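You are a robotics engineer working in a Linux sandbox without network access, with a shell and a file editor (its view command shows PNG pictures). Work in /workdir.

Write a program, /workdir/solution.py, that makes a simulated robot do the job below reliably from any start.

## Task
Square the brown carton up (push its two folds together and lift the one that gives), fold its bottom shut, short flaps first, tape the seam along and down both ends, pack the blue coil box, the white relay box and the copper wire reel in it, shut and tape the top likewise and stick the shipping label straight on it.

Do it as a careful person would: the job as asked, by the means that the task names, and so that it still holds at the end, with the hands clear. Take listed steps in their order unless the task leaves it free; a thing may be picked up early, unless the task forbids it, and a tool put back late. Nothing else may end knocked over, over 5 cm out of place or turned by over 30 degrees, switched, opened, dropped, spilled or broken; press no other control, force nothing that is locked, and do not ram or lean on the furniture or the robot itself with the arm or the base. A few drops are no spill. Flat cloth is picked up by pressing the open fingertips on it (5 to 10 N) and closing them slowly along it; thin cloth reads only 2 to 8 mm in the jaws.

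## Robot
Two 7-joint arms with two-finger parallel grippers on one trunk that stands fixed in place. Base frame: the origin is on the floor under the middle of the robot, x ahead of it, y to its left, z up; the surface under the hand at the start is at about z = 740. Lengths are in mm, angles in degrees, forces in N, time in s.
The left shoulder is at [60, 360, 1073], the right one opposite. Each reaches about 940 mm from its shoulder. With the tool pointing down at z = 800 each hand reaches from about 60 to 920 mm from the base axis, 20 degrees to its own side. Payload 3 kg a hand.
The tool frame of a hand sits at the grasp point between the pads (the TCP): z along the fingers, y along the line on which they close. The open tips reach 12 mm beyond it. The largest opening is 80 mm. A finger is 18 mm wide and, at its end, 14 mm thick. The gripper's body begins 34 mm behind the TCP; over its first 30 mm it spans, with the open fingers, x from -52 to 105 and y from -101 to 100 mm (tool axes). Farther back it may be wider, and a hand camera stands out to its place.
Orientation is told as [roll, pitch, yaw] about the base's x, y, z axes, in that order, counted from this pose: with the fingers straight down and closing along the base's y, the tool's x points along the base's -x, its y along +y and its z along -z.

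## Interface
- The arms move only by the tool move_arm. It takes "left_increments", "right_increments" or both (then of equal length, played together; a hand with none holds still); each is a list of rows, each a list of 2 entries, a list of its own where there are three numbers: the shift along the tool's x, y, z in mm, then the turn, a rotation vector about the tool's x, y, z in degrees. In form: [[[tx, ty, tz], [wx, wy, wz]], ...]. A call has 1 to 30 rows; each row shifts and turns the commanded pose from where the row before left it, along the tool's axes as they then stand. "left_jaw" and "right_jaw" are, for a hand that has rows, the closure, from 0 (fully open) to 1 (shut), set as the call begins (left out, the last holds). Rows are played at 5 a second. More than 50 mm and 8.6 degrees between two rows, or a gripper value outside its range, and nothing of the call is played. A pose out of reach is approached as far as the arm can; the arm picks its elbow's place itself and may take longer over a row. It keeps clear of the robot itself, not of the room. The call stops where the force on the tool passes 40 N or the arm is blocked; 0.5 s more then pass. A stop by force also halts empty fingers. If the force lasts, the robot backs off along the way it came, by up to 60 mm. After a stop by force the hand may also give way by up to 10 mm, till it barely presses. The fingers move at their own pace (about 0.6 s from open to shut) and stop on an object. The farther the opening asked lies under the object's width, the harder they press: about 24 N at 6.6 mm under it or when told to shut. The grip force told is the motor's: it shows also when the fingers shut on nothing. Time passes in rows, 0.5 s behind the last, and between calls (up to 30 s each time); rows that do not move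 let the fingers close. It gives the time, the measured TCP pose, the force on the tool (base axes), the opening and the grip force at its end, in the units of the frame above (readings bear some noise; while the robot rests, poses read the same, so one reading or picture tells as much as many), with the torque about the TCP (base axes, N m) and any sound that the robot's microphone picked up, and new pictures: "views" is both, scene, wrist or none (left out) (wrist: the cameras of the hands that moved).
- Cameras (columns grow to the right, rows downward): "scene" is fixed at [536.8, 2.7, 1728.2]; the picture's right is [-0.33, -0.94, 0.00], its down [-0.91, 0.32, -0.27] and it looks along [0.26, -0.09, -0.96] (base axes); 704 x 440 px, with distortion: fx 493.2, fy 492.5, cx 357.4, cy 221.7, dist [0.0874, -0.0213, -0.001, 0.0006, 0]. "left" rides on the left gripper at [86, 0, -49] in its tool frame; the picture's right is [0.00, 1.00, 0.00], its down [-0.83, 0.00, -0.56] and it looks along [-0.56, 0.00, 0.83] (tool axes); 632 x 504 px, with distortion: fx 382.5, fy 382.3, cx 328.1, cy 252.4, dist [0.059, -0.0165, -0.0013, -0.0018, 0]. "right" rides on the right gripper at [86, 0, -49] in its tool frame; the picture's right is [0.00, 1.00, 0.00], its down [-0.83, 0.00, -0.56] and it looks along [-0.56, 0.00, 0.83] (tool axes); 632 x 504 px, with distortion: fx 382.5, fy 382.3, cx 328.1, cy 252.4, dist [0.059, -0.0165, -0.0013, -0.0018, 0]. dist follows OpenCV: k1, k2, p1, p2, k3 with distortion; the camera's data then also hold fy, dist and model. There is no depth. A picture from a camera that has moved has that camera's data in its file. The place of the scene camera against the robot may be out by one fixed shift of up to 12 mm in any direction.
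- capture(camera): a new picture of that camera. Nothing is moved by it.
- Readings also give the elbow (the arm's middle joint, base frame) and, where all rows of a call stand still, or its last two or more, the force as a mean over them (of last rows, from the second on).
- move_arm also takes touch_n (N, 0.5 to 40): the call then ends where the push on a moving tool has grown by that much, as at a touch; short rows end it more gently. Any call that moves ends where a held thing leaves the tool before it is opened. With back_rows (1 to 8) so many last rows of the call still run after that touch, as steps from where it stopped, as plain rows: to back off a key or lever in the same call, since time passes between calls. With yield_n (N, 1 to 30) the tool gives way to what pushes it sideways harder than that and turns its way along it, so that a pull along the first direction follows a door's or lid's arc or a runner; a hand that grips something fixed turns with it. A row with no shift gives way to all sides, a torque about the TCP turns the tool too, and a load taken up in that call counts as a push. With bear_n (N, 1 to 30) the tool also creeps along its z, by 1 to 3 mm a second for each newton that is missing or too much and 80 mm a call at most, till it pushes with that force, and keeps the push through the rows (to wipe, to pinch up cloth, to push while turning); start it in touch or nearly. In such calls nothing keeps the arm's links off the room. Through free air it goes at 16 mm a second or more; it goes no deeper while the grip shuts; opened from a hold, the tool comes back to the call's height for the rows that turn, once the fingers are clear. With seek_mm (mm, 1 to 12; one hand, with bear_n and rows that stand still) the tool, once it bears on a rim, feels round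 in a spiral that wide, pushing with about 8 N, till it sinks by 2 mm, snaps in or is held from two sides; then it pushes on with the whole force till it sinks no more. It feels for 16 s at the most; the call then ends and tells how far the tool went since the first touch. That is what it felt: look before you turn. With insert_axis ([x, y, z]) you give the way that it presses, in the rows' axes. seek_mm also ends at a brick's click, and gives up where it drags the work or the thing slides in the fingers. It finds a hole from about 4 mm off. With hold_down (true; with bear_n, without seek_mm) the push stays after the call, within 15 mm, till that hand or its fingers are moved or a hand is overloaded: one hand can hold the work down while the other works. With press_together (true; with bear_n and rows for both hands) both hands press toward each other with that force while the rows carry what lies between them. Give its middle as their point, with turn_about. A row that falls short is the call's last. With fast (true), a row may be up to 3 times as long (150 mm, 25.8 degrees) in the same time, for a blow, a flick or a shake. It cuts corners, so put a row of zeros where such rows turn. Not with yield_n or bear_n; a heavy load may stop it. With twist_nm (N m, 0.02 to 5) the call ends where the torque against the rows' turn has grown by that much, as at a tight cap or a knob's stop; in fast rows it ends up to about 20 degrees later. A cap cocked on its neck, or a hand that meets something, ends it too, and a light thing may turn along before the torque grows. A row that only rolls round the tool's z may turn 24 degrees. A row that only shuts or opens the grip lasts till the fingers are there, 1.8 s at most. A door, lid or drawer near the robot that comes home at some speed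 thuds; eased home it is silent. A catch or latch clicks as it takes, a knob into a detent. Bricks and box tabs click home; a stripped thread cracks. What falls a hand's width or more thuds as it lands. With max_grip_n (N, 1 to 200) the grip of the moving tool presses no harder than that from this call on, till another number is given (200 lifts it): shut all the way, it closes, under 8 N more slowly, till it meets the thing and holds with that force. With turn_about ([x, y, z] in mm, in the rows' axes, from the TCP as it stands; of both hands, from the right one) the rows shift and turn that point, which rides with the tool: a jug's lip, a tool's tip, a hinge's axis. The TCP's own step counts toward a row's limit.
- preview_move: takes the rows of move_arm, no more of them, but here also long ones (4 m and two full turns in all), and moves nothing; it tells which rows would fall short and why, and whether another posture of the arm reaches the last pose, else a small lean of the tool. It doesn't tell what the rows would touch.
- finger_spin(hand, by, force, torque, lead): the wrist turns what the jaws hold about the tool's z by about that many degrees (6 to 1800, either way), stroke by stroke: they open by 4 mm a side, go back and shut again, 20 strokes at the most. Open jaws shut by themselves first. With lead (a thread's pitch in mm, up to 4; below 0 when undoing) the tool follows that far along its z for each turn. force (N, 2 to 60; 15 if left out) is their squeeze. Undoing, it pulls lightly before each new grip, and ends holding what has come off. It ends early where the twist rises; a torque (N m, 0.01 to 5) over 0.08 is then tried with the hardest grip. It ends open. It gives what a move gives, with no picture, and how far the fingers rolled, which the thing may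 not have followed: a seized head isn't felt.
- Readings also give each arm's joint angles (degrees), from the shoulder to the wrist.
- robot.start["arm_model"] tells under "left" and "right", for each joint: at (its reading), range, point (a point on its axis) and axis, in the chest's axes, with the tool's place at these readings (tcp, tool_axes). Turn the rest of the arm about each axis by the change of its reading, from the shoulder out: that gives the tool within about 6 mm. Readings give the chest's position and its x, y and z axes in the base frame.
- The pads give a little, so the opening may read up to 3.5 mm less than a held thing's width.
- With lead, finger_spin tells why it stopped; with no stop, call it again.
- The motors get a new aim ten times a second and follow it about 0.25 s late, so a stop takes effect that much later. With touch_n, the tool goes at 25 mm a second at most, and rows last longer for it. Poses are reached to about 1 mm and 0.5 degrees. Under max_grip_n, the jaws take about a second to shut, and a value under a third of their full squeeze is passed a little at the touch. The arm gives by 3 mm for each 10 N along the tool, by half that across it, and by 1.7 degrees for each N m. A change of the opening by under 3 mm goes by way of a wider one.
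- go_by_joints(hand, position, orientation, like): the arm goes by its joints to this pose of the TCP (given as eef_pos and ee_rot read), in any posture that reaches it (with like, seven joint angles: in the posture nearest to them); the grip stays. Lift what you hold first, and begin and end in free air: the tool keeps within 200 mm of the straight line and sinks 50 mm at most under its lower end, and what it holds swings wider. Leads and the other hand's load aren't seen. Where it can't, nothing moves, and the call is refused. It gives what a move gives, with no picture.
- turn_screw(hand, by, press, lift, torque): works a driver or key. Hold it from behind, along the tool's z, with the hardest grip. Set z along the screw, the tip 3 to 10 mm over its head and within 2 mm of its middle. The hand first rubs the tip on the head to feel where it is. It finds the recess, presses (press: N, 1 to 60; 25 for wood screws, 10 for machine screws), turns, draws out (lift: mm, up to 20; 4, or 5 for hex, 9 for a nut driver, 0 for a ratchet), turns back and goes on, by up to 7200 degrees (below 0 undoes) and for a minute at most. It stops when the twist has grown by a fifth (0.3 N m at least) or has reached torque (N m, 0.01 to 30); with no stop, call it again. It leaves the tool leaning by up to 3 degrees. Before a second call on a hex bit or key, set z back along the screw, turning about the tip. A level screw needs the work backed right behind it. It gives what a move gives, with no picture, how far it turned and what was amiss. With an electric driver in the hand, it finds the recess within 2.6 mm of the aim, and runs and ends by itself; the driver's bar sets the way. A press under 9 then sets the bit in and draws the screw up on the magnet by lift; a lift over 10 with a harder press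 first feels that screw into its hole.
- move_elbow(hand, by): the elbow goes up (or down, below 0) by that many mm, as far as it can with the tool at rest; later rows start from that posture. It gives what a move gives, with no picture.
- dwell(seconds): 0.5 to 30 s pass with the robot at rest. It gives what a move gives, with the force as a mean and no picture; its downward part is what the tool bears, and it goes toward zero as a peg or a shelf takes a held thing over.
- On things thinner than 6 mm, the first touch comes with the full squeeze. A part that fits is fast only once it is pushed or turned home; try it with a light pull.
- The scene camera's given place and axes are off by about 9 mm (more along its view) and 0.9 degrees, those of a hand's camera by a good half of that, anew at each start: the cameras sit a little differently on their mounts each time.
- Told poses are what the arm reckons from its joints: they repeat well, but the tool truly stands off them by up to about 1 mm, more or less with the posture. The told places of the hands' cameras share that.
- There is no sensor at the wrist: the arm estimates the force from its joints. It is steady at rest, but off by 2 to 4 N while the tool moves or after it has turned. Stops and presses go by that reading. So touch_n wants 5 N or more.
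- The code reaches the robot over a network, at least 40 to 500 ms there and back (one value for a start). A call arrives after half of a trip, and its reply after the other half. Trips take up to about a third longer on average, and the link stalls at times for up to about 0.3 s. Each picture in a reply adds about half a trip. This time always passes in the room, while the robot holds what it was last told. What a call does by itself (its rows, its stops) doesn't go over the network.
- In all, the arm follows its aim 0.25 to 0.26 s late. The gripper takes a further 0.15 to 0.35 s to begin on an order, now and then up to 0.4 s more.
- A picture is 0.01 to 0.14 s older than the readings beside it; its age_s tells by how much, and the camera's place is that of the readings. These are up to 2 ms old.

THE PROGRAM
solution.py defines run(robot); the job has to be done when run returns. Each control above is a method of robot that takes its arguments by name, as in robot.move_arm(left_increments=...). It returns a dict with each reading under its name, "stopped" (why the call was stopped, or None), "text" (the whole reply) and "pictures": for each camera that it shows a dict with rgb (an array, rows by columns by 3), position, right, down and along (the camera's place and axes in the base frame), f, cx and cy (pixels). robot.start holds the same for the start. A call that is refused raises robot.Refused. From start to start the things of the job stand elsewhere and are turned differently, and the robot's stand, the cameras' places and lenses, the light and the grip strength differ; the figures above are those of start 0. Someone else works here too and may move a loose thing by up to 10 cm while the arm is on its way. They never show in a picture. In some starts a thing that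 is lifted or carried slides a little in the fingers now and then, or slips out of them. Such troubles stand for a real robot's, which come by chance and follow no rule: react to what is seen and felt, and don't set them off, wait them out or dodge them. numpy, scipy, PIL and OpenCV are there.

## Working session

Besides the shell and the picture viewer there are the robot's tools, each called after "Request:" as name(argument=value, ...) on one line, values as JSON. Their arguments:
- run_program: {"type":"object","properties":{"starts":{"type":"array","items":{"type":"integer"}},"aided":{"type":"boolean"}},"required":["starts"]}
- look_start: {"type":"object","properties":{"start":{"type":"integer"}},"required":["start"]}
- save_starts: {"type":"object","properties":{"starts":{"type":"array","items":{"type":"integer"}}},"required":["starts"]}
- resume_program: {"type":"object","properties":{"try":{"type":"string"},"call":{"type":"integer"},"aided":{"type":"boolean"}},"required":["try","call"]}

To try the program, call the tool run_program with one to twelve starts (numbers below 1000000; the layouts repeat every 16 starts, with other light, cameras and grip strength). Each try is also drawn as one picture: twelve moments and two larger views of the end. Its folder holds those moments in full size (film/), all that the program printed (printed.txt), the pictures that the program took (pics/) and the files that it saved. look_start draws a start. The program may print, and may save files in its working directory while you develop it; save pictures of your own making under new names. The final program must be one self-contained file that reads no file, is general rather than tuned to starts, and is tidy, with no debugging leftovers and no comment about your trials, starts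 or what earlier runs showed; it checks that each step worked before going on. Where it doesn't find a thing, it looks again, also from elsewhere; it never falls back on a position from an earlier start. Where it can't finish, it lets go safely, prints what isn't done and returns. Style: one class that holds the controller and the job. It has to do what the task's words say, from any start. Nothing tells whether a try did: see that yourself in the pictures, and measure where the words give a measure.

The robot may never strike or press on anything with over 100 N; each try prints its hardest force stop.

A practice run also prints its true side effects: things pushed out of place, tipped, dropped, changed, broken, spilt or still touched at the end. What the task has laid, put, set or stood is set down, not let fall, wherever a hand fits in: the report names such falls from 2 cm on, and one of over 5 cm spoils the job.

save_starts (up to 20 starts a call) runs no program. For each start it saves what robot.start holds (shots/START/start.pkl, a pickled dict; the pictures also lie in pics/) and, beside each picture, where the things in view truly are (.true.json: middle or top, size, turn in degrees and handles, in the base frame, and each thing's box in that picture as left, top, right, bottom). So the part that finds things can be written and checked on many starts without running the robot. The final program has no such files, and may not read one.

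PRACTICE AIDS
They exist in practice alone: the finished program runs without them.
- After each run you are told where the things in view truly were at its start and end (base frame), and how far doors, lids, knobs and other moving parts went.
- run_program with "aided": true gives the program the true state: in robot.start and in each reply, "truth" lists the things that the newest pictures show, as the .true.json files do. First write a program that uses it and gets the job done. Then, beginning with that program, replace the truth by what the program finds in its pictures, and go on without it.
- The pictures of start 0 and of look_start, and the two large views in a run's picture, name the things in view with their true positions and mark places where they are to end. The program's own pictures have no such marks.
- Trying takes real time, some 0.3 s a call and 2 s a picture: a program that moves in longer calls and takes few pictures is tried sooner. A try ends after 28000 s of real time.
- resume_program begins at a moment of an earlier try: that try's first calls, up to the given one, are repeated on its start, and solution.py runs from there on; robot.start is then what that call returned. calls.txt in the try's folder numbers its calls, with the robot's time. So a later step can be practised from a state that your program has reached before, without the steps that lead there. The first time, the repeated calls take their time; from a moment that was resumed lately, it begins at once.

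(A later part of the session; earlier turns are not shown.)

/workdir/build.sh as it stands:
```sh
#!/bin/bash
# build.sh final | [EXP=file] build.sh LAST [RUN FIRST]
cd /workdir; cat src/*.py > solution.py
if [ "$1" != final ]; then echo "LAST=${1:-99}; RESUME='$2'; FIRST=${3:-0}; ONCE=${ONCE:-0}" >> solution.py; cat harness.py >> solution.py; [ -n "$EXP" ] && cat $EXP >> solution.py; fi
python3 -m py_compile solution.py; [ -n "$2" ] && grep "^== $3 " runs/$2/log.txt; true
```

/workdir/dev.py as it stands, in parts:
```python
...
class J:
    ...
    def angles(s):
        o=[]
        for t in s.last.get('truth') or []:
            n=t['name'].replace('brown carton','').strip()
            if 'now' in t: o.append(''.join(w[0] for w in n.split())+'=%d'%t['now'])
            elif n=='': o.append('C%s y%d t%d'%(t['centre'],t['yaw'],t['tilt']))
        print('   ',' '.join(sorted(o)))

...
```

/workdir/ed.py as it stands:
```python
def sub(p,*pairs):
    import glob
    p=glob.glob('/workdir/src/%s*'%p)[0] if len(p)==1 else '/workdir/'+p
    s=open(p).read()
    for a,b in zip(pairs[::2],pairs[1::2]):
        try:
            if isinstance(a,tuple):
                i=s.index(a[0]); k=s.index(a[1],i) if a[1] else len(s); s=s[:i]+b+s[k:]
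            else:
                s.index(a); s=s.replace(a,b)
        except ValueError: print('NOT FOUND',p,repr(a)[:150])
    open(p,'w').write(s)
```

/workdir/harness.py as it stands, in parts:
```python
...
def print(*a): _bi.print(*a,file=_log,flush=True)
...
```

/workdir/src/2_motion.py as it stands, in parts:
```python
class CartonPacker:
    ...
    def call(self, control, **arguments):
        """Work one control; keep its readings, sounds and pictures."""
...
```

```bash
cd /workdir && cat src/2_motion.py && sed -n 278,320p src/5_job.py && cat harness.py
```

```text
class CartonPacker:
    """The controller of both arms, the vision and the job.

    A step that goes wrong raises RuntimeError; it is then tried again from what is seen.
    """

    def __init__(self, robot):
        self.robot = robot
        self.readings = robot.start
        self.aim = {hand: self.pose(hand) for hand in HANDS}
        self.heard = ""
        self.pictures = {}
        self.grey = {}
        self.mounts = {camera: np.zeros(6) for camera in ("scene", *HANDS)}
        self.places = {}
        self.clutter = []
        self.table = None
        self.carton = None
        self.stance = "lying"
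        self.site = None
        self.held = {}
        self.gun_home = None

    # ------------------------------------------------------------ motion

    def pose(self, hand):
        angles = Rotation.from_euler("xyz", self.readings[hand + "_ee_rot"], degrees=True)
        return vec(*self.readings[hand + "_eef_pos"]), angles.as_matrix() @ TOOL_DOWN

    def force(self, hand):
        return vec(*self.readings.get(hand + "_mean force", self.readings[hand + "_wrist_force"]))

    def opening(self, hand):
        return self.readings[hand + "_gripper_width"]

    def call(self, control, **arguments):
        """Work one control; keep its readings, sounds and pictures."""
        try:
            reply = getattr(self.robot, control)(**arguments)
        except self.robot.Refused as refusal:
            raise RuntimeError(f"{control} was refused: {refusal}") from refusal
        if control != "capture":
            self.readings = reply
            self.pictures = {}
        self.heard += str(reply.get("heard") or "")
        for camera, shot in (reply.get("pictures") or {}).items():
            self.pictures[camera] = self.develop(camera, shot)
        return reply

    def move(self, left=None, right=None, step=40, degrees=8, rest=0, jaws=None, views=None,
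             touch=None):
        """Lead the hands through poses in step with each other; True if a touch ended it.

        Slow work in contact that a brief knock has stopped is taken up once more, more slowly.
        """
        tracks = tracks_along({hand: [self.aim[hand], *([path] if isinstance(path, tuple) else path)]
                               for hand, path in zip(HANDS, (left, right)) if path is not None},
                              step, degrees, rest)
        options = {hand + "_jaw": 1 - opening / 80 for hand, opening in (jaws or {}).items()}
        if touch:
            options["touch_n"] = touch
        self.heard = ""
        total = max(map(len, tracks.values())) - 1
        for first in range(0, total, 30):
            if views and first + 30 >= total:
                options["views"] = views
            for hand, track in tracks.items():
                options[hand + "_increments"] = increments(track[first:first + 31])
            reply = self.call("move_arm", **options)
            trouble = reply["stopped"] or next((key for key in reply if "out of reach" in key), None)
            if not trouble:
                continue
            self.aim.update({hand: self.pose(hand) for hand in tracks})
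            if touch and "as was asked" in trouble:
                return True
            if "left the tool" in trouble:
                self.held = {hand: held for hand, held in self.held.items() if self.opening(hand) > 10}
            if "passed its limit" not in trouble or not 2.5 < step <= 15:
                raise RuntimeError(trouble)
            gaps = sum(np.linalg.norm([pose[0] - self.aim[hand][0] for pose in track], axis=1)
                       for hand, track in tracks.items())
            row = first + gaps[first:first + 30].argmin()
            return self.move(**{hand: track[row:] for hand, track in tracks.items()},
                             step=2.5, degrees=degrees, rest=rest, views=views, touch=touch)
        self.aim.update({hand: track[-1] for hand, track in tracks.items()})
        return False

    def travel(self, left=None, right=None, **options):
        """Move through free air, turning each wrist the way it can, and take up any drift."""
        paths = {}
        for hand, path in (("left", left), ("right", right)):
            if path is None:
                continue
            paths[hand] = [path] if isinstance(path, tuple) else list(path)
            paths[hand][:-1] = [within_reach(hand, pose) for pose in paths[hand][:-1]]
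            start, end = self.aim[hand], paths[hand][0]
            rolls = wrist_roll(hand, start), wrist_roll(hand, end)
            if abs(rolls[1] - rolls[0]) > 120:
                middle = (start[0] + end[0]) / 2
                heading = azimuth(middle - shoulder(hand)) + HANDS[hand] * np.mean(rolls)
                paths[hand].insert(0, (middle, leaning(-axes(heading)[0], 0)))
        self.move(**paths, rest=1, **options)
        for hand in paths:
            if hand not in self.held and np.linalg.norm(self.pose(hand)[0] - self.aim[hand][0]) > 2.5:
                self.aim[hand] = self.pose(hand)

    def grip(self, hand, opening):
        """Set the jaws, wait for them, and return the opening that they reach."""
        self.move(**{hand: self.aim[hand]}, rest=4, jaws={hand: opening})
        return self.opening(hand)

    def rise(self, *hands, height=960):
        """Lift the hands straight up, and inward only as far as their reach asks."""
        self.move(**{hand: within_reach(hand, shifted(self.aim[hand], max(0, height - self.aim[hand][0][2]) * Z))
                     for hand in hands})

    def park(self, *hands):
        """Take the hands out of the scene camera's view of the table."""
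        self.travel(**{hand: (vec(370, 540 * HANDS[hand], 1030), TOOL_DOWN) for hand in hands},
                    views="scene")

    def lookout(self, hand):
        """The pose from which a hand's camera sees the whole carton from its own side."""
        return looking(vec(575, -120 + 290 * HANDS[hand], 1130), on_table(WORK, 100))

    def unwind(self, *hands):
        """Bring the arms, in free air, to a plain posture with the elbow up."""
        for hand in hands:
            position, rotation = self.aim[hand]
            angles = Rotation.from_matrix(rotation @ TOOL_DOWN).as_euler("xyz", degrees=True)
            like = [-HANDS[hand] * azimuth(position - shoulder(hand)), 10, 0, 110, 0, 60,
                    wrist_roll(hand, self.aim[hand])]
            self.call("go_by_joints", hand=hand, position=position.tolist(),
                      orientation=angles.tolist(), like=[float(angle) for angle in like])
            self.aim[hand] = self.pose(hand)

            hinges = self.hinges()
            start = min(40, max(0, state[left_flap], state[right_flap]))

            def both(*steps):
                return {hand: [inside_flap(*hinges[flap], angle, radius,
                                           np.interp(angle, [-60, 0], leans[flap]), gap)
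                               for angle, radius, gap in steps]
                        for hand, flap in zip(HANDS, (left_flap, right_flap))}

            self.unwind(*HANDS)
            self.travel(**both((0, 135, 12 + start), (start, 58, 12)), jaws={"left": 56, "right": 56})
            self.move(**both(*((angle, 58, 0) for angle in np.linspace(start, -105, 12))), step=15, rest=2)
            retreat = both((-70, 65, 5), (-40, 75, 10), (-25, 140, 10), (-40, 150, 30))
            self.travel(**{hand: [within_reach(hand, pose) for pose in path] for hand, path in retreat.items()},
                        step=20)
            self.carton[[left_flap, right_flap]] = -60
        raise RuntimeError("the flaps don't stay spread")

    def open_out(self):
        self.align()
        self.splay(LEFT, RIGHT)
        if self.stance == "upright":
            self.splay(NEAR, FAR)

    def fold_short_flaps(self):
        """Fold both short flaps well in at once; they spring back only part of the way."""
        hinges, first = self.hinges(), np.minimum(self.carton[[NEAR, FAR]], 60)

        def both(angles, gap=0.0, up=0.0):
            near, far = angles
            lean = np.interp(far, [-60, 0, 80], [-8, 0, 18])
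            radii = np.interp(angles, [20, 80], [58, 40])
            return (shifted(outside_flap(*hinges[NEAR], near, radii[0], 28, gap * 1.8), up * Z),
                    shifted(outside_flap(*hinges[FAR], far, radii[1], lean, gap), up * Z))

        def paths(*pairs):
            return [list(poses) for poses in zip(*pairs)]

        self.travel(*paths(both(first, 12, 110), both(first, 12)), jaws={"left": 56, "right": 56})
        steps = np.linspace(first, (130, 130), int((130 - first.min()) / 10) + 1)
        self.move(*paths(*(both(angles, -2 * (angles.min() < 0)) for angles in steps)), step=12, rest=5)
        self.move(*paths(both((100, 100)), both((70, 70), 8), both((70, 70), 20, 70)), step=15)
        self.carton[[NEAR, FAR]] = 65


# ======== development harness ========
import os as _os, pickle as _pk, time as _tm, builtins as _bi, traceback as _tb
np.set_printoptions(precision=1,suppress=True,linewidth=250)
_log=open('log.txt','w')
def print(*a): _bi.print(*a,file=_log,flush=True)
_TN={GUN:'red tape gun'}
class Dev(CartonPacker):
    truth={}; n=0; fresh=[]
    def call(s,control,**k):
        t=_tm.process_time(); r=super().call(control,**k); s.n+=1
        for x in r.get('truth') or []: s.truth[x['name']]=x
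        s.fresh=r.get('truth') or s.fresh
        if r.get('pictures'):
            _os.makedirs('rec',exist_ok=True)
            _pk.dump(dict(readings={a:b for a,b in s.readings.items() if a not in('pictures',)},truth=s.fresh,state=s.dump(),
                pictures={c:{**p,'rgb':cv2.imencode('.png',np.uint8(p['rgb'])[:,:,::-1])[1]} for c,p in r['pictures'].items()}),open('rec/%03d.pkl'%s.n,'wb'))
        return r
    def dump(s): return {a:b for a,b in vars(s).items() if a not in('robot','pictures','readings') and not callable(b)}
    def where(s): return '>'.join(f.name for f in _tb.extract_stack()[:-2] if f.filename.endswith('solution.py') and f.name not in('run','attempt','<lambda>','<module>','move','travel','spot_carton','find_carton','refine','search','carton_now'))
    def move(s,left=None,right=None,**k):
        try: return super().move(left,right,**k)
        finally:
            o=''
            for h,p in(('left',left),('right',right)):
                if p is None: continue
                g=p if isinstance(p,tuple) else p[-1]; P,R=s.pose(h); q=np.array(s.readings[h+'_joint angles'])
                lim=np.minimum(q-[-164,-99,-164,6,-164,-33,-209],[164,99,164,174,164,179,119]-q)
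                o+=' %s%s e%.1f F%s w%.1f'%(h[0],P.round().astype(int),np.linalg.norm(P-g[0]),s.force(h).round().astype(int),s.opening(h))+(' LIM%d=%d'%(lim.argmin()+1,q[lim.argmin()]) if lim.min()<8 else '')
                if h=='right' and 'right' in s.held: o+=' T%.2f el%d'%(vec(*s.readings['right_wrist_torque'])@R[:,2],s.readings['right_elbow'][2])
            print('%3d %5.1f %s%s %s %s%s'%(s.n,s.readings['time_s'],s.where(),o,s.heard[:60],'PIC' if k.get('views') else '',' STOP '+s.readings['stopped'][:100] if s.readings['stopped'] else ''))
            if k.get('views') and s.held: s.inhand()
    def inhand(s):
        for h,t in s.held.items():
            for x in s.fresh:
                if x['name']==_TN.get(t.name,t.name): P,R=s.pose(h); print('      !inhand',t.name,R.T@(vec(*x['centre'])-P),R.T@(vec(*x['handles'][0])-P) if x.get('handles') else '')
    def true_place(s,n):
        t=next((x for x in s.fresh if x['name']==_TN.get(n,n)),None)
        if not t: return None
        if n==GUN: return vec(*(vec(*t['handles'][0])+57*axes(t['yaw'])[0])[:2],t['yaw']) if 'handles' in t else None
        return vec(*t['centre'][:2],t['yaw']+90*(n==LABEL))
    def spot(s,n,pics,near=None,span=125):
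        r=super().spot(n,pics,near,span)
        if 'calibrate' not in s.where():
            t=s.true_place(n); e=None
            if r and t is not None: e=r.place-t; e[2]=wrap(e[2],0,THINGS[n].period)
            print('      spot',n,[p.camera for p in pics],r and '%s sc%.2f sh%.2f'%(r.place,r.score,r.share),'err',e, '' if r else t)
        return r
    def spot_carton(s,pics,guess,span=125,swing=15):
        r=super().spot_carton(pics,guess,span,swing)
        if 'calibrate' not in s.where():
            T={x['name'][13:]:x for x in s.fresh if x['name'].startswith('brown carton')}; e=''
            if '' in T:
                c=vec(*T['']['centre'])
                if s.stance=='lying': e=r.place[:3]-vec(*c[:2],T['']['yaw']+90)
                else:
                    f=carton_plates(r.place,s.stance)[[1,3]].mean(1); d=f-c; d=d[np.linalg.norm(d,axis=1).argmin()]
                    e=vec(*d,wrap(r.place[2]-T['']['yaw'],0,90))
            print('      carton',s.stance,''.join(p.camera[0] for p in pics),r.place.round().astype(int),'sc%.2f sh%.2f'%(r.score,r.share),'err',e,' '.join(''.join(w[0] for w in n.split())+'=%d'%t['now'] for n,t in sorted(T.items()) if 'now' in t and ('wall' not in n or n=='left wall')))
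        return r
    def calibrate(s,pics):
        super().calibrate(pics); print('      mounts',s.mounts)
    def tape_cover(s,*a):
        r=super().tape_cover(*a); print('      !tape %.2f'%r); return r
    def refine(s,m,f,*a):
        r=super().refine(m,f,*a)
        if len(a[0])!=8 and s.where().split('>')[-1] in('gun_seat','labelled'): print('      !fit',r[0],'%.2f'%r[1])
        return r
    def search(s,*a):
        r=super().search(*a)
        if s.where().split('>')[-1] in('pack','labelled') and a[1]=='any': print('      !search %.2f'%r[0],r[1])
        return r
    def choose_site(s):
        r=super().choose_site(); p,sp=s.opening_room(r); print('      site',r,'room %.0f spare %.0f'%(clearance(p,s.obstacles(*GOODS)),sp),'table',s.table,'clutter',len(s.clutter)); return r
    def attempt(s,title,step):
        titles=[t for t,_ in s.steps()]; k=titles.index(title) if title in titles else -1
        if 0<=k<FIRST: return True
        if k>LAST: return False
        print('== %d %s call %d t %.1f cpu %.0f'%(k,title,s.n,s.readings['time_s'],_tm.process_time()))
        _pk.dump(s.dump(),open('cp%d.pkl'%k,'wb'))
        if not(ONCE and k>=3): return super().attempt(title,step)
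        for i in range(ONCE):
            try: step(); return True
            except RuntimeError as e:
                print('FAILED',title,e)
                keep=s.pictures; s.pictures={}
                for c in('scene',*HANDS): s.call('capture',camera=c)
                s.pictures=keep
                if i==ONCE-1: raise SystemExit
                s.let_go()
def run(robot):
    j=Dev(robot)
    if RESUME: vars(j).update(_pk.load(open('/workdir/runs/%s/cp%d.pkl'%(RESUME,FIRST),'rb')))
    try: j.run()
    except Exception: print(_tb.format_exc()); raise
```

```bash
cd /workdir && cat > /tmp/e.py <<'EOF'
from ed import sub
sub('2', '''            self.call("go_by_joints", hand=hand, position=position.tolist(),
                      orientation=angles.tolist(), like=[float(angle) for angle in like])
''', '''            try:
                self.call("go_by_joints", hand=hand, position=position.tolist(),
                          orientation=angles.tolist(), like=[float(angle) for angle in like])
            except RuntimeError as trouble:
                print(f"The {hand} arm keeps its posture: {trouble}")
''')
EOF
./py /tmp/e.py && ONCE=2 ./build.sh 10
```

```text
(no output)
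```

Request:
run_program(starts=[6,13,2,9], aided=true)

```text
start 6: the program ran to its end; ended at 888 s after 298 calls; force stops 0; side effects: none; picture: runs/058_start6/film.png
truly, at the start (base frame, mm): brown carton middle [735.0, -206.0, 742.0], turned -72.0 degrees; blue coil box middle [752.0, 138.0, 758.0], turned -167.0 degrees; brown carton inside top [693.0, -220.0, 818.0], turned -72.0 degrees; white relay box middle [670.0, 275.0, 757.0], turned -43.0 degrees; copper wire reel middle [630.0, 69.0, 760.0], turned 102.0 degrees; shipping label middle [779.0, 9.0, 815.0], turned -92.0 degrees; brown carton left bottom flap middle [643.0, -199.0, 748.0], turned to 0.0 degrees (shut 90.0, open 0.0); brown carton front bottom flap middle [651.0, -234.0, 742.0], turned to 0.0 degrees (shut 90.0, open 0.0); brown carton back bottom flap middle [698.0, -376.0, 751.0], turned to 0.0 degrees (shut 90.0, open 0.0); brown carton left wall middle [724.0, -172.0, 748.0], turned to 2.0 degrees (shut 90.0, open 0.0); label feeder middle [812.0, 8.0, 777.0], turned -92.0 degrees; masking tape middle [790.0, 305.0, 752.0], turned -90.0 degrees; brown carton back wall middle [782.0, -348.0, 751.0], turned to 178.0 degrees (shut 90.0, open 0.0); brown carton left top flap middle [805.0, -146.0, 748.0], turned to 0.0 degrees (shut 90.0, open 0.0); brown carton front top flap middle [819.0, -178.0, 742.0], turned to 0.0 degrees (shut 90.0, open 0.0)
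truly, at the end (base frame, mm): brown carton middle [617.0, -231.0, 792.0], turned 147.0 degrees; shipping label middle [673.0, -130.0, 845.0], turned -123.0 degrees
truly, parts that move: brown carton left bottom flap turns from 90 (shut) to 0 (open) degrees: 0 at the start, 0 to 125.8 on the way, 89.7 at the end; brown carton front bottom flap turns from 90 (shut) to 0 (open) degrees: 0 at the start, -108.5 to 90.5 on the way, 90 at the end; brown carton back bottom flap turns from 90 (shut) to 0 (open) degrees: 0 at the start, -105.3 to 90.3 on the way, 90 at the end; brown carton left wall turns from 90 (shut) to 0 (open) degrees: 2 at the start, 2 to 135 on the way, 87.5 at the end; brown carton back wall turns from 90 (shut) to 0 (open) degrees: 178 at the start, 45 to 178 on the way, 92.5 at the end; brown carton left top flap turns from 90 (shut) to 0 (open) degrees: 0 at the start, -110 to 120.1 on the way, 89.9 at the end; brown carton front top flap turns from 90 (shut) to 0 (open) degrees: 0 at the start, -109.5 to 90.3 on the way, 90.2 at the end; brown carton back top flap turns from 90 (shut) to 0 (open) degrees: 0 at the start, -107.1 to 90.3 on the way, 90.2 at the end

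start 13: the program ran to its end; ended at 545 s after 201 calls; force stops 0; side effects: sp carton front top is still touched; picture: runs/058_start13/film.png
truly, at the start (base frame, mm): brown carton middle [699.0, -214.0, 742.0], turned -77.0 degrees; blue coil box middle [918.0, -172.0, 758.0], turned 26.0 degrees; brown carton inside top [656.0, -225.0, 818.0], turned -77.0 degrees; white relay box middle [679.0, 150.0, 757.0], turned 85.0 degrees; copper wire reel middle [780.0, -46.0, 760.0], turned -55.0 degrees; shipping label middle [778.0, 100.0, 815.0], turned -72.0 degrees; brown carton back bottom flap middle [647.0, -381.0, 751.0], turned to 0.0 degrees (shut 90.0, open 0.0); brown carton front bottom flap middle [613.0, -235.0, 742.0], turned to 0.0 degrees (shut 90.0, open 0.0); brown carton left bottom flap middle [608.0, -200.0, 748.0], turned to 0.0 degrees (shut 90.0, open 0.0); brown carton right bottom flap middle [659.0, -414.0, 744.0], turned to -0.0 degrees (shut 90.0, open 0.0); label feeder middle [809.0, 110.0, 777.0], turned -72.0 degrees; brown carton back wall middle [734.0, -360.0, 751.0], turned to 178.0 degrees (shut 90.0, open 0.0); brown carton left wall middle [691.0, -180.0, 748.0], turned to 2.0 degrees (shut 90.0, open 0.0); masking tape middle [840.0, 305.0, 752.0], turned -90.0 degrees; brown carton left top flap middle [773.0, -160.0, 748.0], turned to 0.0 degrees (shut 90.0, open 0.0); brown carton back top flap middle [820.0, -339.0, 751.0], turned to 0.0 degrees (shut 90.0, open 0.0)
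truly, at the end (base frame, mm): brown carton middle [633.0, -196.0, 792.0], turned 146.0 degrees; blue coil box middle [744.0, -145.0, 765.0], turned 56.0 degrees; brown carton inside top [676.0, -132.0, 748.0], turned 146.0 degrees; white relay box middle [679.0, 150.0, 757.0], turned 85.0 degrees; copper wire reel middle [735.0, 240.0, 760.0], turned -115.0 degrees; shipping label middle [778.0, 100.0, 815.0], turned -72.0 degrees; brown carton front top flap middle [615.0, -224.0, 862.0], turned to -60.5 degrees (shut 90.0, open 0.0); brown carton front bottom flap middle [654.0, -164.0, 742.0], turned to 90.0 degrees (shut 90.0, open 0.0); brown carton right top flap middle [552.0, -52.0, 860.0], turned to -56.6 degrees (shut 90.0, open 0.0); brown carton right wall middle [580.0, -69.0, 792.0], turned to 87.4 degrees (shut 90.0, open 0.0); brown carton left wall middle [766.0, -192.0, 792.0], turned to 87.4 degrees (shut 90.0, open 0.0); brown carton left top flap middle [793.0, -208.0, 861.0], turned to -55.7 degrees (shut 90.0, open 0.0); brown carton left bottom flap middle [734.0, -172.0, 746.0], turned to 89.7 degrees (shut 90.0, open 0.0); brown carton right bottom flap middle [612.0, -88.0, 746.0], turned to 89.7 degrees (shut 90.0, open 0.0); brown carton back bottom flap middle [692.0, -96.0, 742.0], turned to 90.0 degrees (shut 90.0, open 0.0); brown carton back wall middle [713.0, -65.0, 792.0], turned to 92.6 degrees (shut 90.0, open 0.0)
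truly, parts that move: brown carton back bottom flap turns from 90 (shut) to 0 (open) degrees: 0 at the start, -104.4 to 90.3 on the way, 90 at the end; brown carton front bottom flap turns from 90 (shut) to 0 (open) degrees: 0 at the start, -108.5 to 90.3 on the way, 90 at the end; brown carton left bottom flap turns from 90 (shut) to 0 (open) degrees: 0 at the start, 0 to 126 on the way, 89.7 at the end; brown carton right bottom flap turns from 90 (shut) to 0 (open) degrees: -0 at the start, -0 to 119.6 on the way, 89.7 at the end; brown carton back wall turns from 90 (shut) to 0 (open) degrees: 178 at the start, 45 to 178 on the way, 92.6 at the end; brown carton left wall turns from 90 (shut) to 0 (open) degrees: 2 at the start, 2 to 135 on the way, 87.4 at the end; brown carton left top flap turns from 90 (shut) to 0 (open) degrees: 0 at the start, -109.5 to 1.4 on the way, -55.7 at the end; brown carton back top flap turns from 90 (shut) to 0 (open) degrees: 0 at the start, -106.1 to 2 on the way, -53.8 at the end

start 2: the program ran to its end; ended at 589 s after 218 calls; force stops 0; side effects: none; picture: runs/058_start2/film.png
truly, at the start (base frame, mm): blue coil box middle [677.0, 31.0, 758.0], turned 150.0 degrees; brown carton inside top [678.0, -189.0, 818.0], turned -88.0 degrees; white relay box middle [676.0, 163.0, 757.0], turned -44.0 degrees; copper wire reel middle [776.0, 140.0, 760.0], turned 91.0 degrees; shipping label middle [849.0, 32.0, 815.0], turned -101.0 degrees; masking tape middle [790.0, 255.0, 752.0], turned -90.0 degrees; brown carton back bottom flap middle [639.0, -340.0, 751.0], turned to 0.0 degrees (shut 90.0, open 0.0); brown carton back wall middle [728.0, -337.0, 751.0], turned to 178.0 degrees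 (shut 90.0, open 0.0); brown carton front bottom flap middle [634.0, -190.0, 742.0], turned to 0.0 degrees (shut 90.0, open 0.0); brown carton left bottom flap middle [637.0, -155.0, 748.0], turned to 0.0 degrees (shut 90.0, open 0.0); brown carton back top flap middle [817.0, -334.0, 751.0], turned to 0.0 degrees (shut 90.0, open 0.0); label feeder middle [881.0, 25.0, 777.0], turned -101.0 degrees; brown carton left wall middle [721.0, -152.0, 748.0], turned to 2.0 degrees (shut 90.0, open 0.0); brown carton front top flap middle [811.0, -184.0, 742.0], turned to 0.0 degrees (shut 90.0, open 0.0); brown carton left top flap middle [806.0, -149.0, 748.0], turned to 0.0 degrees (shut 90.0, open 0.0); red tape gun middle [805.0, -617.0, 769.0], turned 6.0 degrees
truly, at the end (base frame, mm): brown carton middle [636.0, -196.0, 792.0], turned 148.0 degrees; blue coil box middle [746.0, -145.0, 765.0], turned -125.0 degrees; brown carton inside top [677.0, -131.0, 748.0], turned 148.0 degrees; white relay box middle [690.0, -93.0, 760.0], turned 57.0 degrees; copper wire reel middle [758.0, 145.0, 760.0], turned 89.0 degrees; shipping label middle [849.0, 32.0, 815.0], turned -101.0 degrees; masking tape middle [790.0, 255.0, 752.0], turned -90.0 degrees; label feeder middle [881.0, 25.0, 777.0], turned -101.0 degrees; brown carton back top flap middle [729.0, -37.0, 866.0], turned to -53.5 degrees (shut 90.0, open 0.0); brown carton back wall middle [712.0, -63.0, 792.0], turned to 92.6 degrees (shut 90.0, open 0.0); ream of paper middle [1105.0, 140.0, 766.0], turned -87.0 degrees; brown carton back bottom flap middle [692.0, -95.0, 742.0], turned to 90.0 degrees (shut 90.0, open 0.0); brown carton right top flap middle [552.0, -54.0, 860.0], turned to -56.4 degrees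 (shut 90.0, open 0.0); brown carton right wall middle [580.0, -70.0, 792.0], turned to 87.4 degrees (shut 90.0, open 0.0); brown carton right bottom flap middle [613.0, -89.0, 745.0], turned to 89.7 degrees (shut 90.0, open 0.0); brown carton left bottom flap middle [736.0, -170.0, 745.0], turned to 89.7 degrees (shut 90.0, open 0.0)
truly, parts that move: brown carton back bottom flap turns from 90 (shut) to 0 (open) degrees: 0 at the start, -107.7 to 90.3 on the way, 90 at the end; brown carton back wall turns from 90 (shut) to 0 (open) degrees: 178 at the start, 45 to 178 on the way, 92.6 at the end; brown carton front bottom flap turns from 90 (shut) to 0 (open) degrees: 0 at the start, -107.1 to 90.3 on the way, 90 at the end; brown carton left bottom flap turns from 90 (shut) to 0 (open) degrees: 0 at the start, 0 to 127 on the way, 89.7 at the end; brown carton back top flap turns from 90 (shut) to 0 (open) degrees: 0 at the start, -104.9 to 2.5 on the way, -53.5 at the end; brown carton left wall turns from 90 (shut) to 0 (open) degrees: 2 at the start, 2 to 135 on the way, 87.4 at the end; brown carton front top flap turns from 90 (shut) to 0 (open) degrees: 0 at the start, -108.2 to 1.7 on the way, -55.1 at the end; brown carton left top flap turns from 90 (shut) to 0 (open) degrees: 0 at the start, -110.2 to 2.2 on the way, -56.2 at the end

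start 9: the program ran to its end; ended at 750 s after 265 calls; force stops 0; side effects: blue coil box was let fall 2 cm into its place; picture: runs/058_start9/film.png
truly, at the start (base frame, mm): brown carton middle [694.0, -136.0, 742.0], turned -81.0 degrees; blue coil box middle [724.0, 60.0, 758.0], turned -120.0 degrees; brown carton inside top [650.0, -143.0, 818.0], turned -81.0 degrees; white relay box middle [668.0, 259.0, 757.0], turned 141.0 degrees; copper wire reel middle [762.0, 212.0, 760.0], turned -32.0 degrees; shipping label middle [864.0, 142.0, 815.0], turned -114.0 degrees; brown carton left bottom flap middle [604.0, -115.0, 748.0], turned to 0.0 degrees (shut 90.0, open 0.0); brown carton front bottom flap middle [606.0, -150.0, 742.0], turned to 0.0 degrees (shut 90.0, open 0.0); brown carton back bottom flap middle [629.0, -298.0, 751.0], turned to 0.0 degrees (shut 90.0, open 0.0); brown carton left wall middle [688.0, -101.0, 748.0], turned to 2.0 degrees (shut 90.0, open 0.0); masking tape middle [790.0, 355.0, 752.0], turned -90.0 degrees; brown carton back wall middle [717.0, -284.0, 751.0], turned to 178.0 degrees (shut 90.0, open 0.0); label feeder middle [894.0, 129.0, 777.0], turned -114.0 degrees; brown carton left top flap middle [772.0, -88.0, 748.0], turned to 0.0 degrees (shut 90.0, open 0.0); brown carton front top flap middle [781.0, -122.0, 742.0], turned to 0.0 degrees (shut 90.0, open 0.0); brown carton back top flap middle [805.0, -270.0, 751.0], turned to 0.0 degrees (shut 90.0, open 0.0)
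truly, at the end (base frame, mm): brown carton middle [640.0, -192.0, 792.0], turned 146.0 degrees; shipping label middle [699.0, -91.0, 845.0], turned -124.0 degrees
truly, parts that move: brown carton left bottom flap turns from 90 (shut) to 0 (open) degrees: 0 at the start, 0 to 120.9 on the way, 89.7 at the end; brown carton front bottom flap turns from 90 (shut) to 0 (open) degrees: 0 at the start, -107.3 to 90.3 on the way, 90 at the end; brown carton back bottom flap turns from 90 (shut) to 0 (open) degrees: 0 at the start, -105.8 to 90.3 on the way, 90 at the end; brown carton left wall turns from 90 (shut) to 0 (open) degrees: 2 at the start, 2 to 134.8 on the way, 87.5 at the end; brown carton back wall turns from 90 (shut) to 0 (open) degrees: 178 at the start, 45.2 to 178 on the way, 92.5 at the end; brown carton left top flap turns from 90 (shut) to 0 (open) degrees: 0 at the start, -112 to 120.9 on the way, 89.9 at the end; brown carton front top flap turns from 90 (shut) to 0 (open) degrees: 0 at the start, -109.5 to 90.5 on the way, 90.2 at the end; brown carton back top flap turns from 90 (shut) to 0 (open) degrees: 0 at the start, -105 to 90.3 on the way, 90.2 at the end
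```

```bash
cd /workdir; for s in 6 13 2 9; do echo "--- $s"; grep -nE '^==|FAILED|Trying|Turning|Taking|keeps|!|Traceback|done' runs/058_start$s/log.txt | cut -c1-220; done
```

```text
--- 6
1:== 0 find the things call 0 t 0.0 cpu 1
14:== 1 make room call 4 t 18.2 cpu 21
21:Trying to make room: the copper wire reel has moved
27:Trying to make room: the copper wire reel has moved
67:== 2 square the carton up call 40 t 131.5 cpu 42
99:== 3 stand it up call 67 t 212.4 cpu 44
110:== 4 shut and tape the bottom call 75 t 235.1 cpu 45
157:      !inhand tape gun [-34.8  17.1   0.9] [58.9  0.1  0. ]
158:      !fit [ 0.7 -0.1  2.2  0.8 -0. ] 0.55
159:      !fit [-8.6 -0.3  2.1  0.7  0.1] 0.48
160:      !fit [-17.2  -0.2   2.3   0.7   0. ] 0.45
186:      !tape 1.00
188:      !tape 1.00
189:      !tape 1.00
191:== 5 turn it over call 145 t 446.5 cpu 50
221:== 6 pack the blue coil box call 170 t 510.4 cpu 51
254:      !search 0.95 [ 754.3 -122.    58.8]
255:== 7 pack the white relay box call 198 t 592.3 cpu 54
272:      !search 0.95 [695.1 -84.7  57.9]
273:== 8 pack the copper wire reel call 209 t 624.9 cpu 56
290:      !search 0.91 [ 655.4 -155.3   58.4]
291:== 9 shut and tape the top call 220 t 657.4 cpu 57
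321:      !inhand tape gun [-36.6  17.    0.1] [56.9 -0.3 -0.3]
322:      !fit [ 1.4  0.4  1.1  0.1 -0.1] 0.61
323:      !fit [-8.5  0.2  1.3  0.3  0. ] 0.48
324:      !fit [-17.3   0.1   1.2   0.1   0.1] 0.46
350:      !tape 1.00
352:      !tape 1.00
353:      !tape 1.00
355:== 10 stick the label on call 274 t 820.5 cpu 61
370:      !inhand shipping label [-1.4 -5.1 45.8] 
373:      !inhand shipping label [-2.2 22.2 37.5] 
385:      !search 0.94 [ 673.9 -128.3  -32.7]
386:      !fit [ 673.4 -130.2  -32.5] 0.96
387:== -1 take the hands away call 297 t 882.9 cpu 63
389:The job is done.
--- 13
1:== 0 find the things call 0 t 0.0 cpu 1
14:== 1 make room call 4 t 17.0 cpu 22
44:== 2 square the carton up call 27 t 102.5 cpu 33
76:== 3 stand it up call 54 t 176.4 cpu 35
87:== 4 shut and tape the bottom call 62 t 196.1 cpu 36
141:      !inhand tape gun [-34.7  17.9  -0.5] [59.   0.9 -0.4]
142:      !fit [ 2.8 -0.2 -1.4  0.  -0.2] 0.64
143:      !fit [-8.5 -0.3 -0.7  0.5 -0.1] 0.46
144:      !fit [-17.2  -0.2  -0.6   0.5  -0.2] 0.38
171:      !tape 1.00
173:      !tape 1.00
174:      !tape 1.00
176:== 5 turn it over call 133 t 390.0 cpu 45
206:== 6 pack the blue coil box call 158 t 447.2 cpu 47
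239:      !search 0.95 [ 752.1 -124.4   57.7]
240:== 7 pack the white relay box call 186 t 518.5 cpu 49
245:FAILED pack the white relay box the flap isn't in the jaws
253:FAILED pack the white relay box the flap isn't in the jaws
--- 2
1:== 0 find the things call 0 t 0.0 cpu 1
14:== 1 make room call 4 t 17.2 cpu 21
25:Trying to make room: stopped in row 3 (left hand): the held thing left the tool; the commanded pose is now the measured one
43:== 2 square the carton up call 24 t 75.1 cpu 26
75:== 3 stand it up call 51 t 150.0 cpu 28
86:== 4 shut and tape the bottom call 59 t 172.6 cpu 29
126:      !inhand tape gun [-36.3  17.3   0.5] [57.3 -0.2  0.2]
127:      !fit [-0.5  0.2  1.   0.7 -0.2] 0.91
128:      !fit [-9.   0.2  1.1  0.7 -0.1] 0.85
129:      !fit [-17.9   0.2   1.5   1.   -0.1] 0.46
154:      !tape 1.00
156:      !tape 1.00
157:      !tape 1.00
159:== 5 turn it over call 121 t 351.8 cpu 33
187:FAILED turn it over the carton isn't seen on end
210:== 6 pack the blue coil box call 160 t 440.8 cpu 39
243:      !search 0.95 [ 753.4 -127.3   58.4]
244:== 7 pack the white relay box call 188 t 518.3 cpu 42
261:      !search 0.96 [693.1 -89.3  57.8]
262:== 8 pack the copper wire reel call 199 t 547.5 cpu 43
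275:FAILED pack the copper wire reel stopped in row 5 (left hand): the held thing left the tool; the commanded pose is now the measured one
286:FAILED pack the copper wire reel the copper wire reel has moved
--- 9
1:== 0 find the things call 0 t 0.0 cpu 1
14:== 1 make room call 4 t 16.7 cpu 22
30:== 2 square the carton up call 15 t 64.3 cpu 25
62:== 3 stand it up call 42 t 137.5 cpu 27
73:== 4 shut and tape the bottom call 50 t 159.2 cpu 27
120:      !inhand tape gun [-36.1  16.6   0.5] [57.4 -0.6  0.4]
121:      !fit [ 0.4 -0.7 -0.1  0.6 -0.5] 0.79
122:      !fit [-8.6 -0.7  0.7  1.1 -0.5] 0.56
123:      !fit [-17.5  -0.5   2.2   2.1  -0.6] 0.46
148:      !tape 1.00
150:      !tape 1.00
151:      !tape 1.00
153:== 5 turn it over call 118 t 350.9 cpu 32
183:== 6 pack the blue coil box call 143 t 410.5 cpu 34
216:      !search 0.94 [ 758.6 -125.3   59.2]
217:== 7 pack the white relay box call 171 t 485.9 cpu 37
234:      !search 0.95 [696.2 -86.7  57.8]
235:== 8 pack the copper wire reel call 182 t 515.9 cpu 38
252:      !search 0.90 [ 655.9 -156.1   58.2]
253:== 9 shut and tape the top call 194 t 550.1 cpu 40
283:      !inhand tape gun [-36.2  17.4  -0.2] [57.4 -0.3  0.8]
284:      !fit [ 1.6 -0.3 -1.5 -0.6 -0.6] 0.94
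285:      !fit [-9.  -0.4 -0.2  0.3 -0.5] 0.57
286:      !fit [-17.4  -0.3  -0.2   0.4  -0.5] 0.49
311:      !tape 1.00
313:      !tape 1.00
314:      !tape 1.00
316:== 10 stick the label on call 246 t 700.6 cpu 43
325:      !inhand shipping label [ 1.3 -3.9 47.4] 
328:      !inhand shipping label [ 1.5 24.1 38.3] 
340:      !search 0.95 [701.3 -90.3 -33.5]
341:      !fit [699.5 -91.7 -33.8] 0.83
342:== -1 take the hands away call 264 t 745.8 cpu 45
344:The job is done.
```

View /workdir/runs/058_start6/film.png

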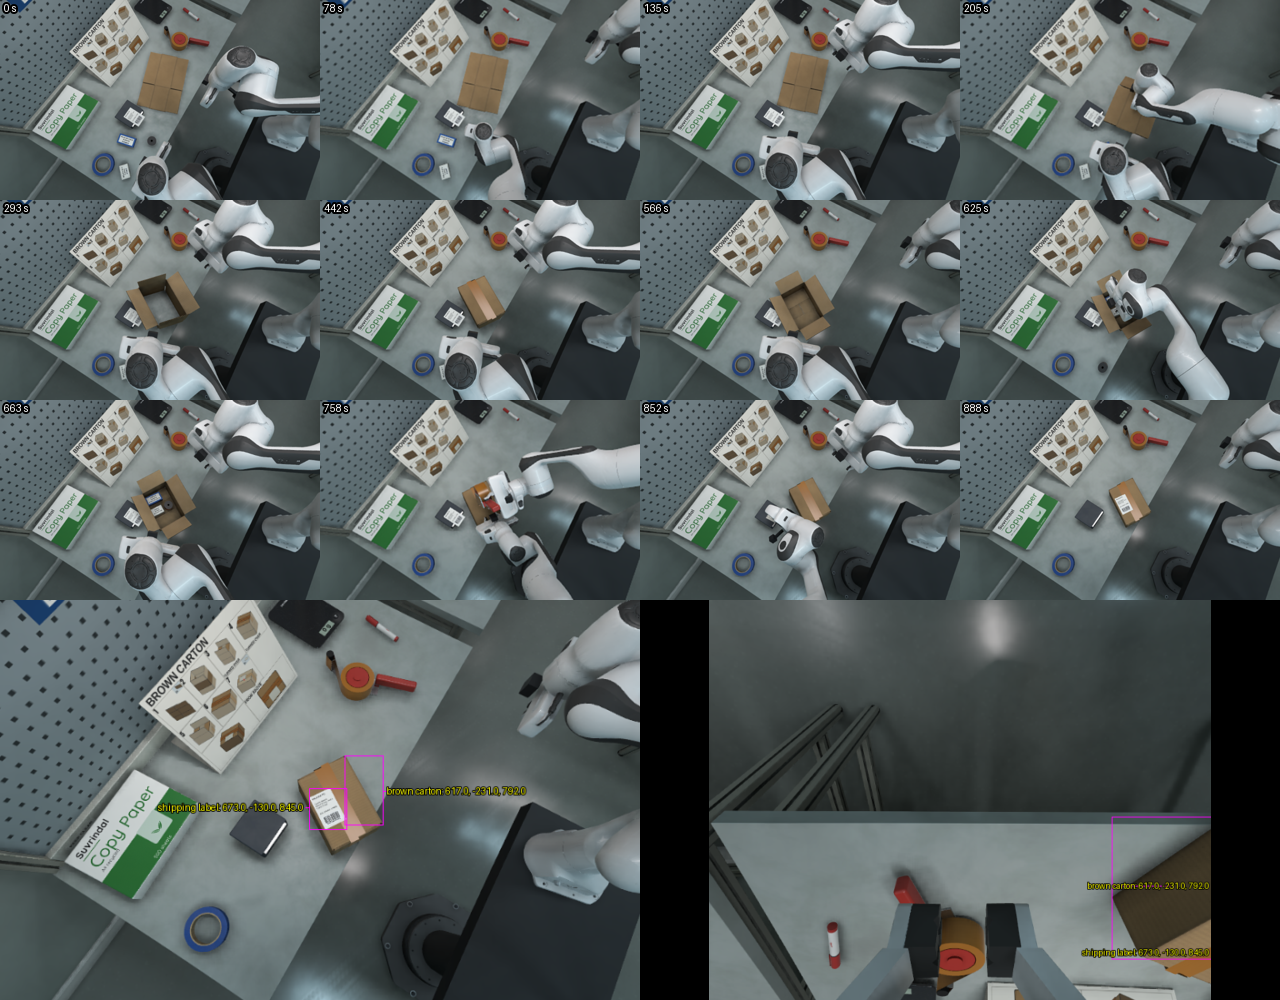

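```bash
cd /workdir && sed -n '206,256p' runs/058_start13/log.txt | cut -c1-230
```

```text
== 6 pack the blue coil box call 158 t 447.2 cpu 47
      carton upright srl [ 676 -171    0   93    2    2   11    1] sc0.92 sh0.85 err [-1.3 -0.4  0.5 -0.2] btf=1 fbf=90 ftf=0 ltf=1 lw=87 rbf=89 rtf=0
159 451.4 pack>open_out>align r[ 676 -246  899] e1.7 F[ 1  0 -1] w56.1  
160 453.7 pack>open_out>align>grip r[ 676 -246  900] e1.3 F[ 1  1 -1] w3.3  
161 456.3 pack>open_out>align r[ 643 -186  900] e2.2 F[ 2 -2 -4] w3.3  
162 458.1 pack>open_out>align>grip r[ 642 -185  900] e2.1 F[ 1 -1 -4] w40.2  
163 459.4 pack>open_out>align r[ 642 -186  990] e1.4 F[ 4  0 -1] w40.2  
164 462.8 pack>open_out>align>view_carton l[ 607   82 1101] e0.8 F[ 1  0 -1] w43.5 r[ 608 -322 1100] e2.2 F[ 0  5 -3] w40.2  PIC
      carton upright srl [ 680 -121  -30   93    2    3    1    3] sc0.88 sh0.90 err [-1.  -0.2  0.5 -0.3] btf=1 fbf=90 ftf=1 ltf=1 lw=87 rbf=89 rtf=0
      carton upright srl [ 680 -121  -30   93    2    3    1    3] sc0.92 sh0.90 err [-0.9 -0.2  0.5 -0.3] btf=1 fbf=90 ftf=1 ltf=1 lw=87 rbf=89 rtf=0
167 469.1 pack>open_out>splay l[710 -73 915] e1.5 F[ 0 -1 -2] w55.5 r[ 653 -170  914] e1.0 F[-2  4  0] w56.4  
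168 472.5 pack>open_out>splay l[744 -13 846] e5.5 F[1 2 5] w55.8 r[ 619 -229  843] e3.1 F[-3  2  6] w56.4  
169 475.7 pack>open_out>splay l[752   2 991] e0.8 F[0 1 0] w55.5 r[ 609 -244  991] e0.7 F[ 2  3 -1] w56.4  
170 478.0 pack>open_out>splay>view_carton l[ 607   82 1101] e1.2 F[ 2  0 -2] w55.5 r[ 607 -321 1101] e0.7 F[0 5 0] w56.4  PIC
      carton upright srl [ 681 -122  -30   93    3  -53    1  -55] sc0.90 sh0.93 err [ 0.1 -1.   0.5 -0.3] btf=-54 fbf=90 ftf=-55 ltf=1 lw=87 rbf=89 rtf=0
      carton upright srl [ 681 -122  -30   93    3  -53    1  -55] sc0.93 sh0.93 err [ 0.1 -1.   0.5 -0.3] btf=-54 fbf=90 ftf=-55 ltf=1 lw=87 rbf=89 rtf=0
173 483.6 pack>open_out>splay l[601 -75 911] e1.5 F[ 2 -2 -3] w55.5 r[ 756 -165  910] e1.8 F[-1  6  2] w56.4  
174 487.0 pack>open_out>splay l[543 -41 839] e1.9 F[ 1 -1  2] w55.8 r[ 817 -201  840] e3.6 F[2 5 4] w56.1  
175 490.2 pack>open_out>splay l[527 -32 988] e1.5 F[ 3 -2 -1] w55.5 r[ 822 -210  986] e1.9 F[0 5 0] w56.4  
176 493.2 pack>open_out>splay>view_carton l[ 607   82 1102] e1.1 F[ 1  1 -2] w55.5 r[ 608 -320 1102] e1.3 F[-1  4  0] w56.4  PIC
      carton upright srl [ 679 -121  -32   92  -55  -53  -55  -55] sc0.87 sh0.95 err [-0.5 -0.9  0.5 -0.3] btf=-54 fbf=90 ftf=-55 ltf=-56 lw=87 rbf=89 rtf=-56
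177 496.2 pack>park r[ 370 -539 1031] e1.3 F[-1  0 -2] w56.4  PIC
178 500.1 pack>pick l[663 324 884] e1.0 F[ 3 -2 -3] w73.5  PIC
      spot blue coil box ['left'] [675.7 328.9  29.2] sc0.67 sh0.94 err [-0.3 -1.1  0.2] 
179 501.4 pack>pick l[685 335 818] e0.9 F[ 3 -2 -3] w73.5  PIC
      spot blue coil box ['left'] [674.8 329.   29.1] sc0.56 sh0.56 err [-1.2 -1.   0.1] 
180 504.0 pack>pick l[697 343 776] e1.2 F[ 0  0 -1] w73.5  
181 505.8 pack>pick>grip l[697 342 776] e1.0 F[ 0  0 -1] w51.0  
182 507.3 pack>rise l[698 342 942] e1.3 F[ 0  0 -1] w51.0  
183 511.7 pack l[ 749 -110  827] e2.4 F[ 1 -1 -1] w51.0  
184 513.5 pack l[ 749 -111  802] e5.9 F[1 2 7] w51.0  
185 516.1 pack>grip l[ 749 -111  803] e6.9 F[0 1 1] w74.1  
186 518.5 pack l[727 -96 941] e1.3 F[ 0 -1  0] w74.1  PIC
      !search 0.95 [ 752.1 -124.4   57.7]
== 7 pack the white relay box call 186 t 518.5 cpu 49
187 523.3 pack>open_out>align>view_carton l[ 607   82 1102] e1.6 F[-4  2  2] w74.1 r[ 607 -320 1102] e1.5 F[1 4 3] w56.4  PIC
      carton upright srl [ 676 -125  -33   93  -55  -53  -56  -55] sc0.87 sh0.95 err [-0.1 -0.1  0.5 -0.1] btf=-54 fbf=90 ftf=-55 ltf=-55 lw=87 rbf=89 rtf=-56
188 527.8 pack>open_out>align r[ 613 -220  889] e1.9 F[4 0 2] w56.1  
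189 530.2 pack>open_out>align>grip r[ 613 -219  889] e2.0 F[3 0 1] w0.0  
FAILED pack the white relay box the flap isn't in the jaws
193 531.4 let_go>rise l[ 607   82 1122] e1.8 F[-2  3  3] w74.1  
194 533.2 let_go>grip r[ 613 -219  889] e2.1 F[2 0 2] w39.6  
195 534.4 let_go>rise r[ 613 -220 1001] e1.0 F[ 2  1 -2] w39.9  
196 538.0 pack>open_out>align>view_carton l[ 607   82 1102] e1.2 F[-4  2  5] w74.1 r[ 608 -320 1102] e1.4 F[1 4 1] w39.9  PIC
      carton upright srl [ 668 -135  -33   93  -55  -53  -55  -55] sc0.86 sh0.93 err [-0.5 -0.3  0.5  0.1] btf=-53 fbf=90 ftf=-55 ltf=-55 lw=87 rbf=89 rtf=-56
197 542.7 pack>open_out>align r[ 606 -230  890] e2.3 F[ 1 -1  2] w55.8  
198 544.7 pack>open_out>align>grip r[ 606 -229  889] e2.0 F[1 0 3] w0.0  
FAILED pack the white relay box the flap isn't in the jaws
```

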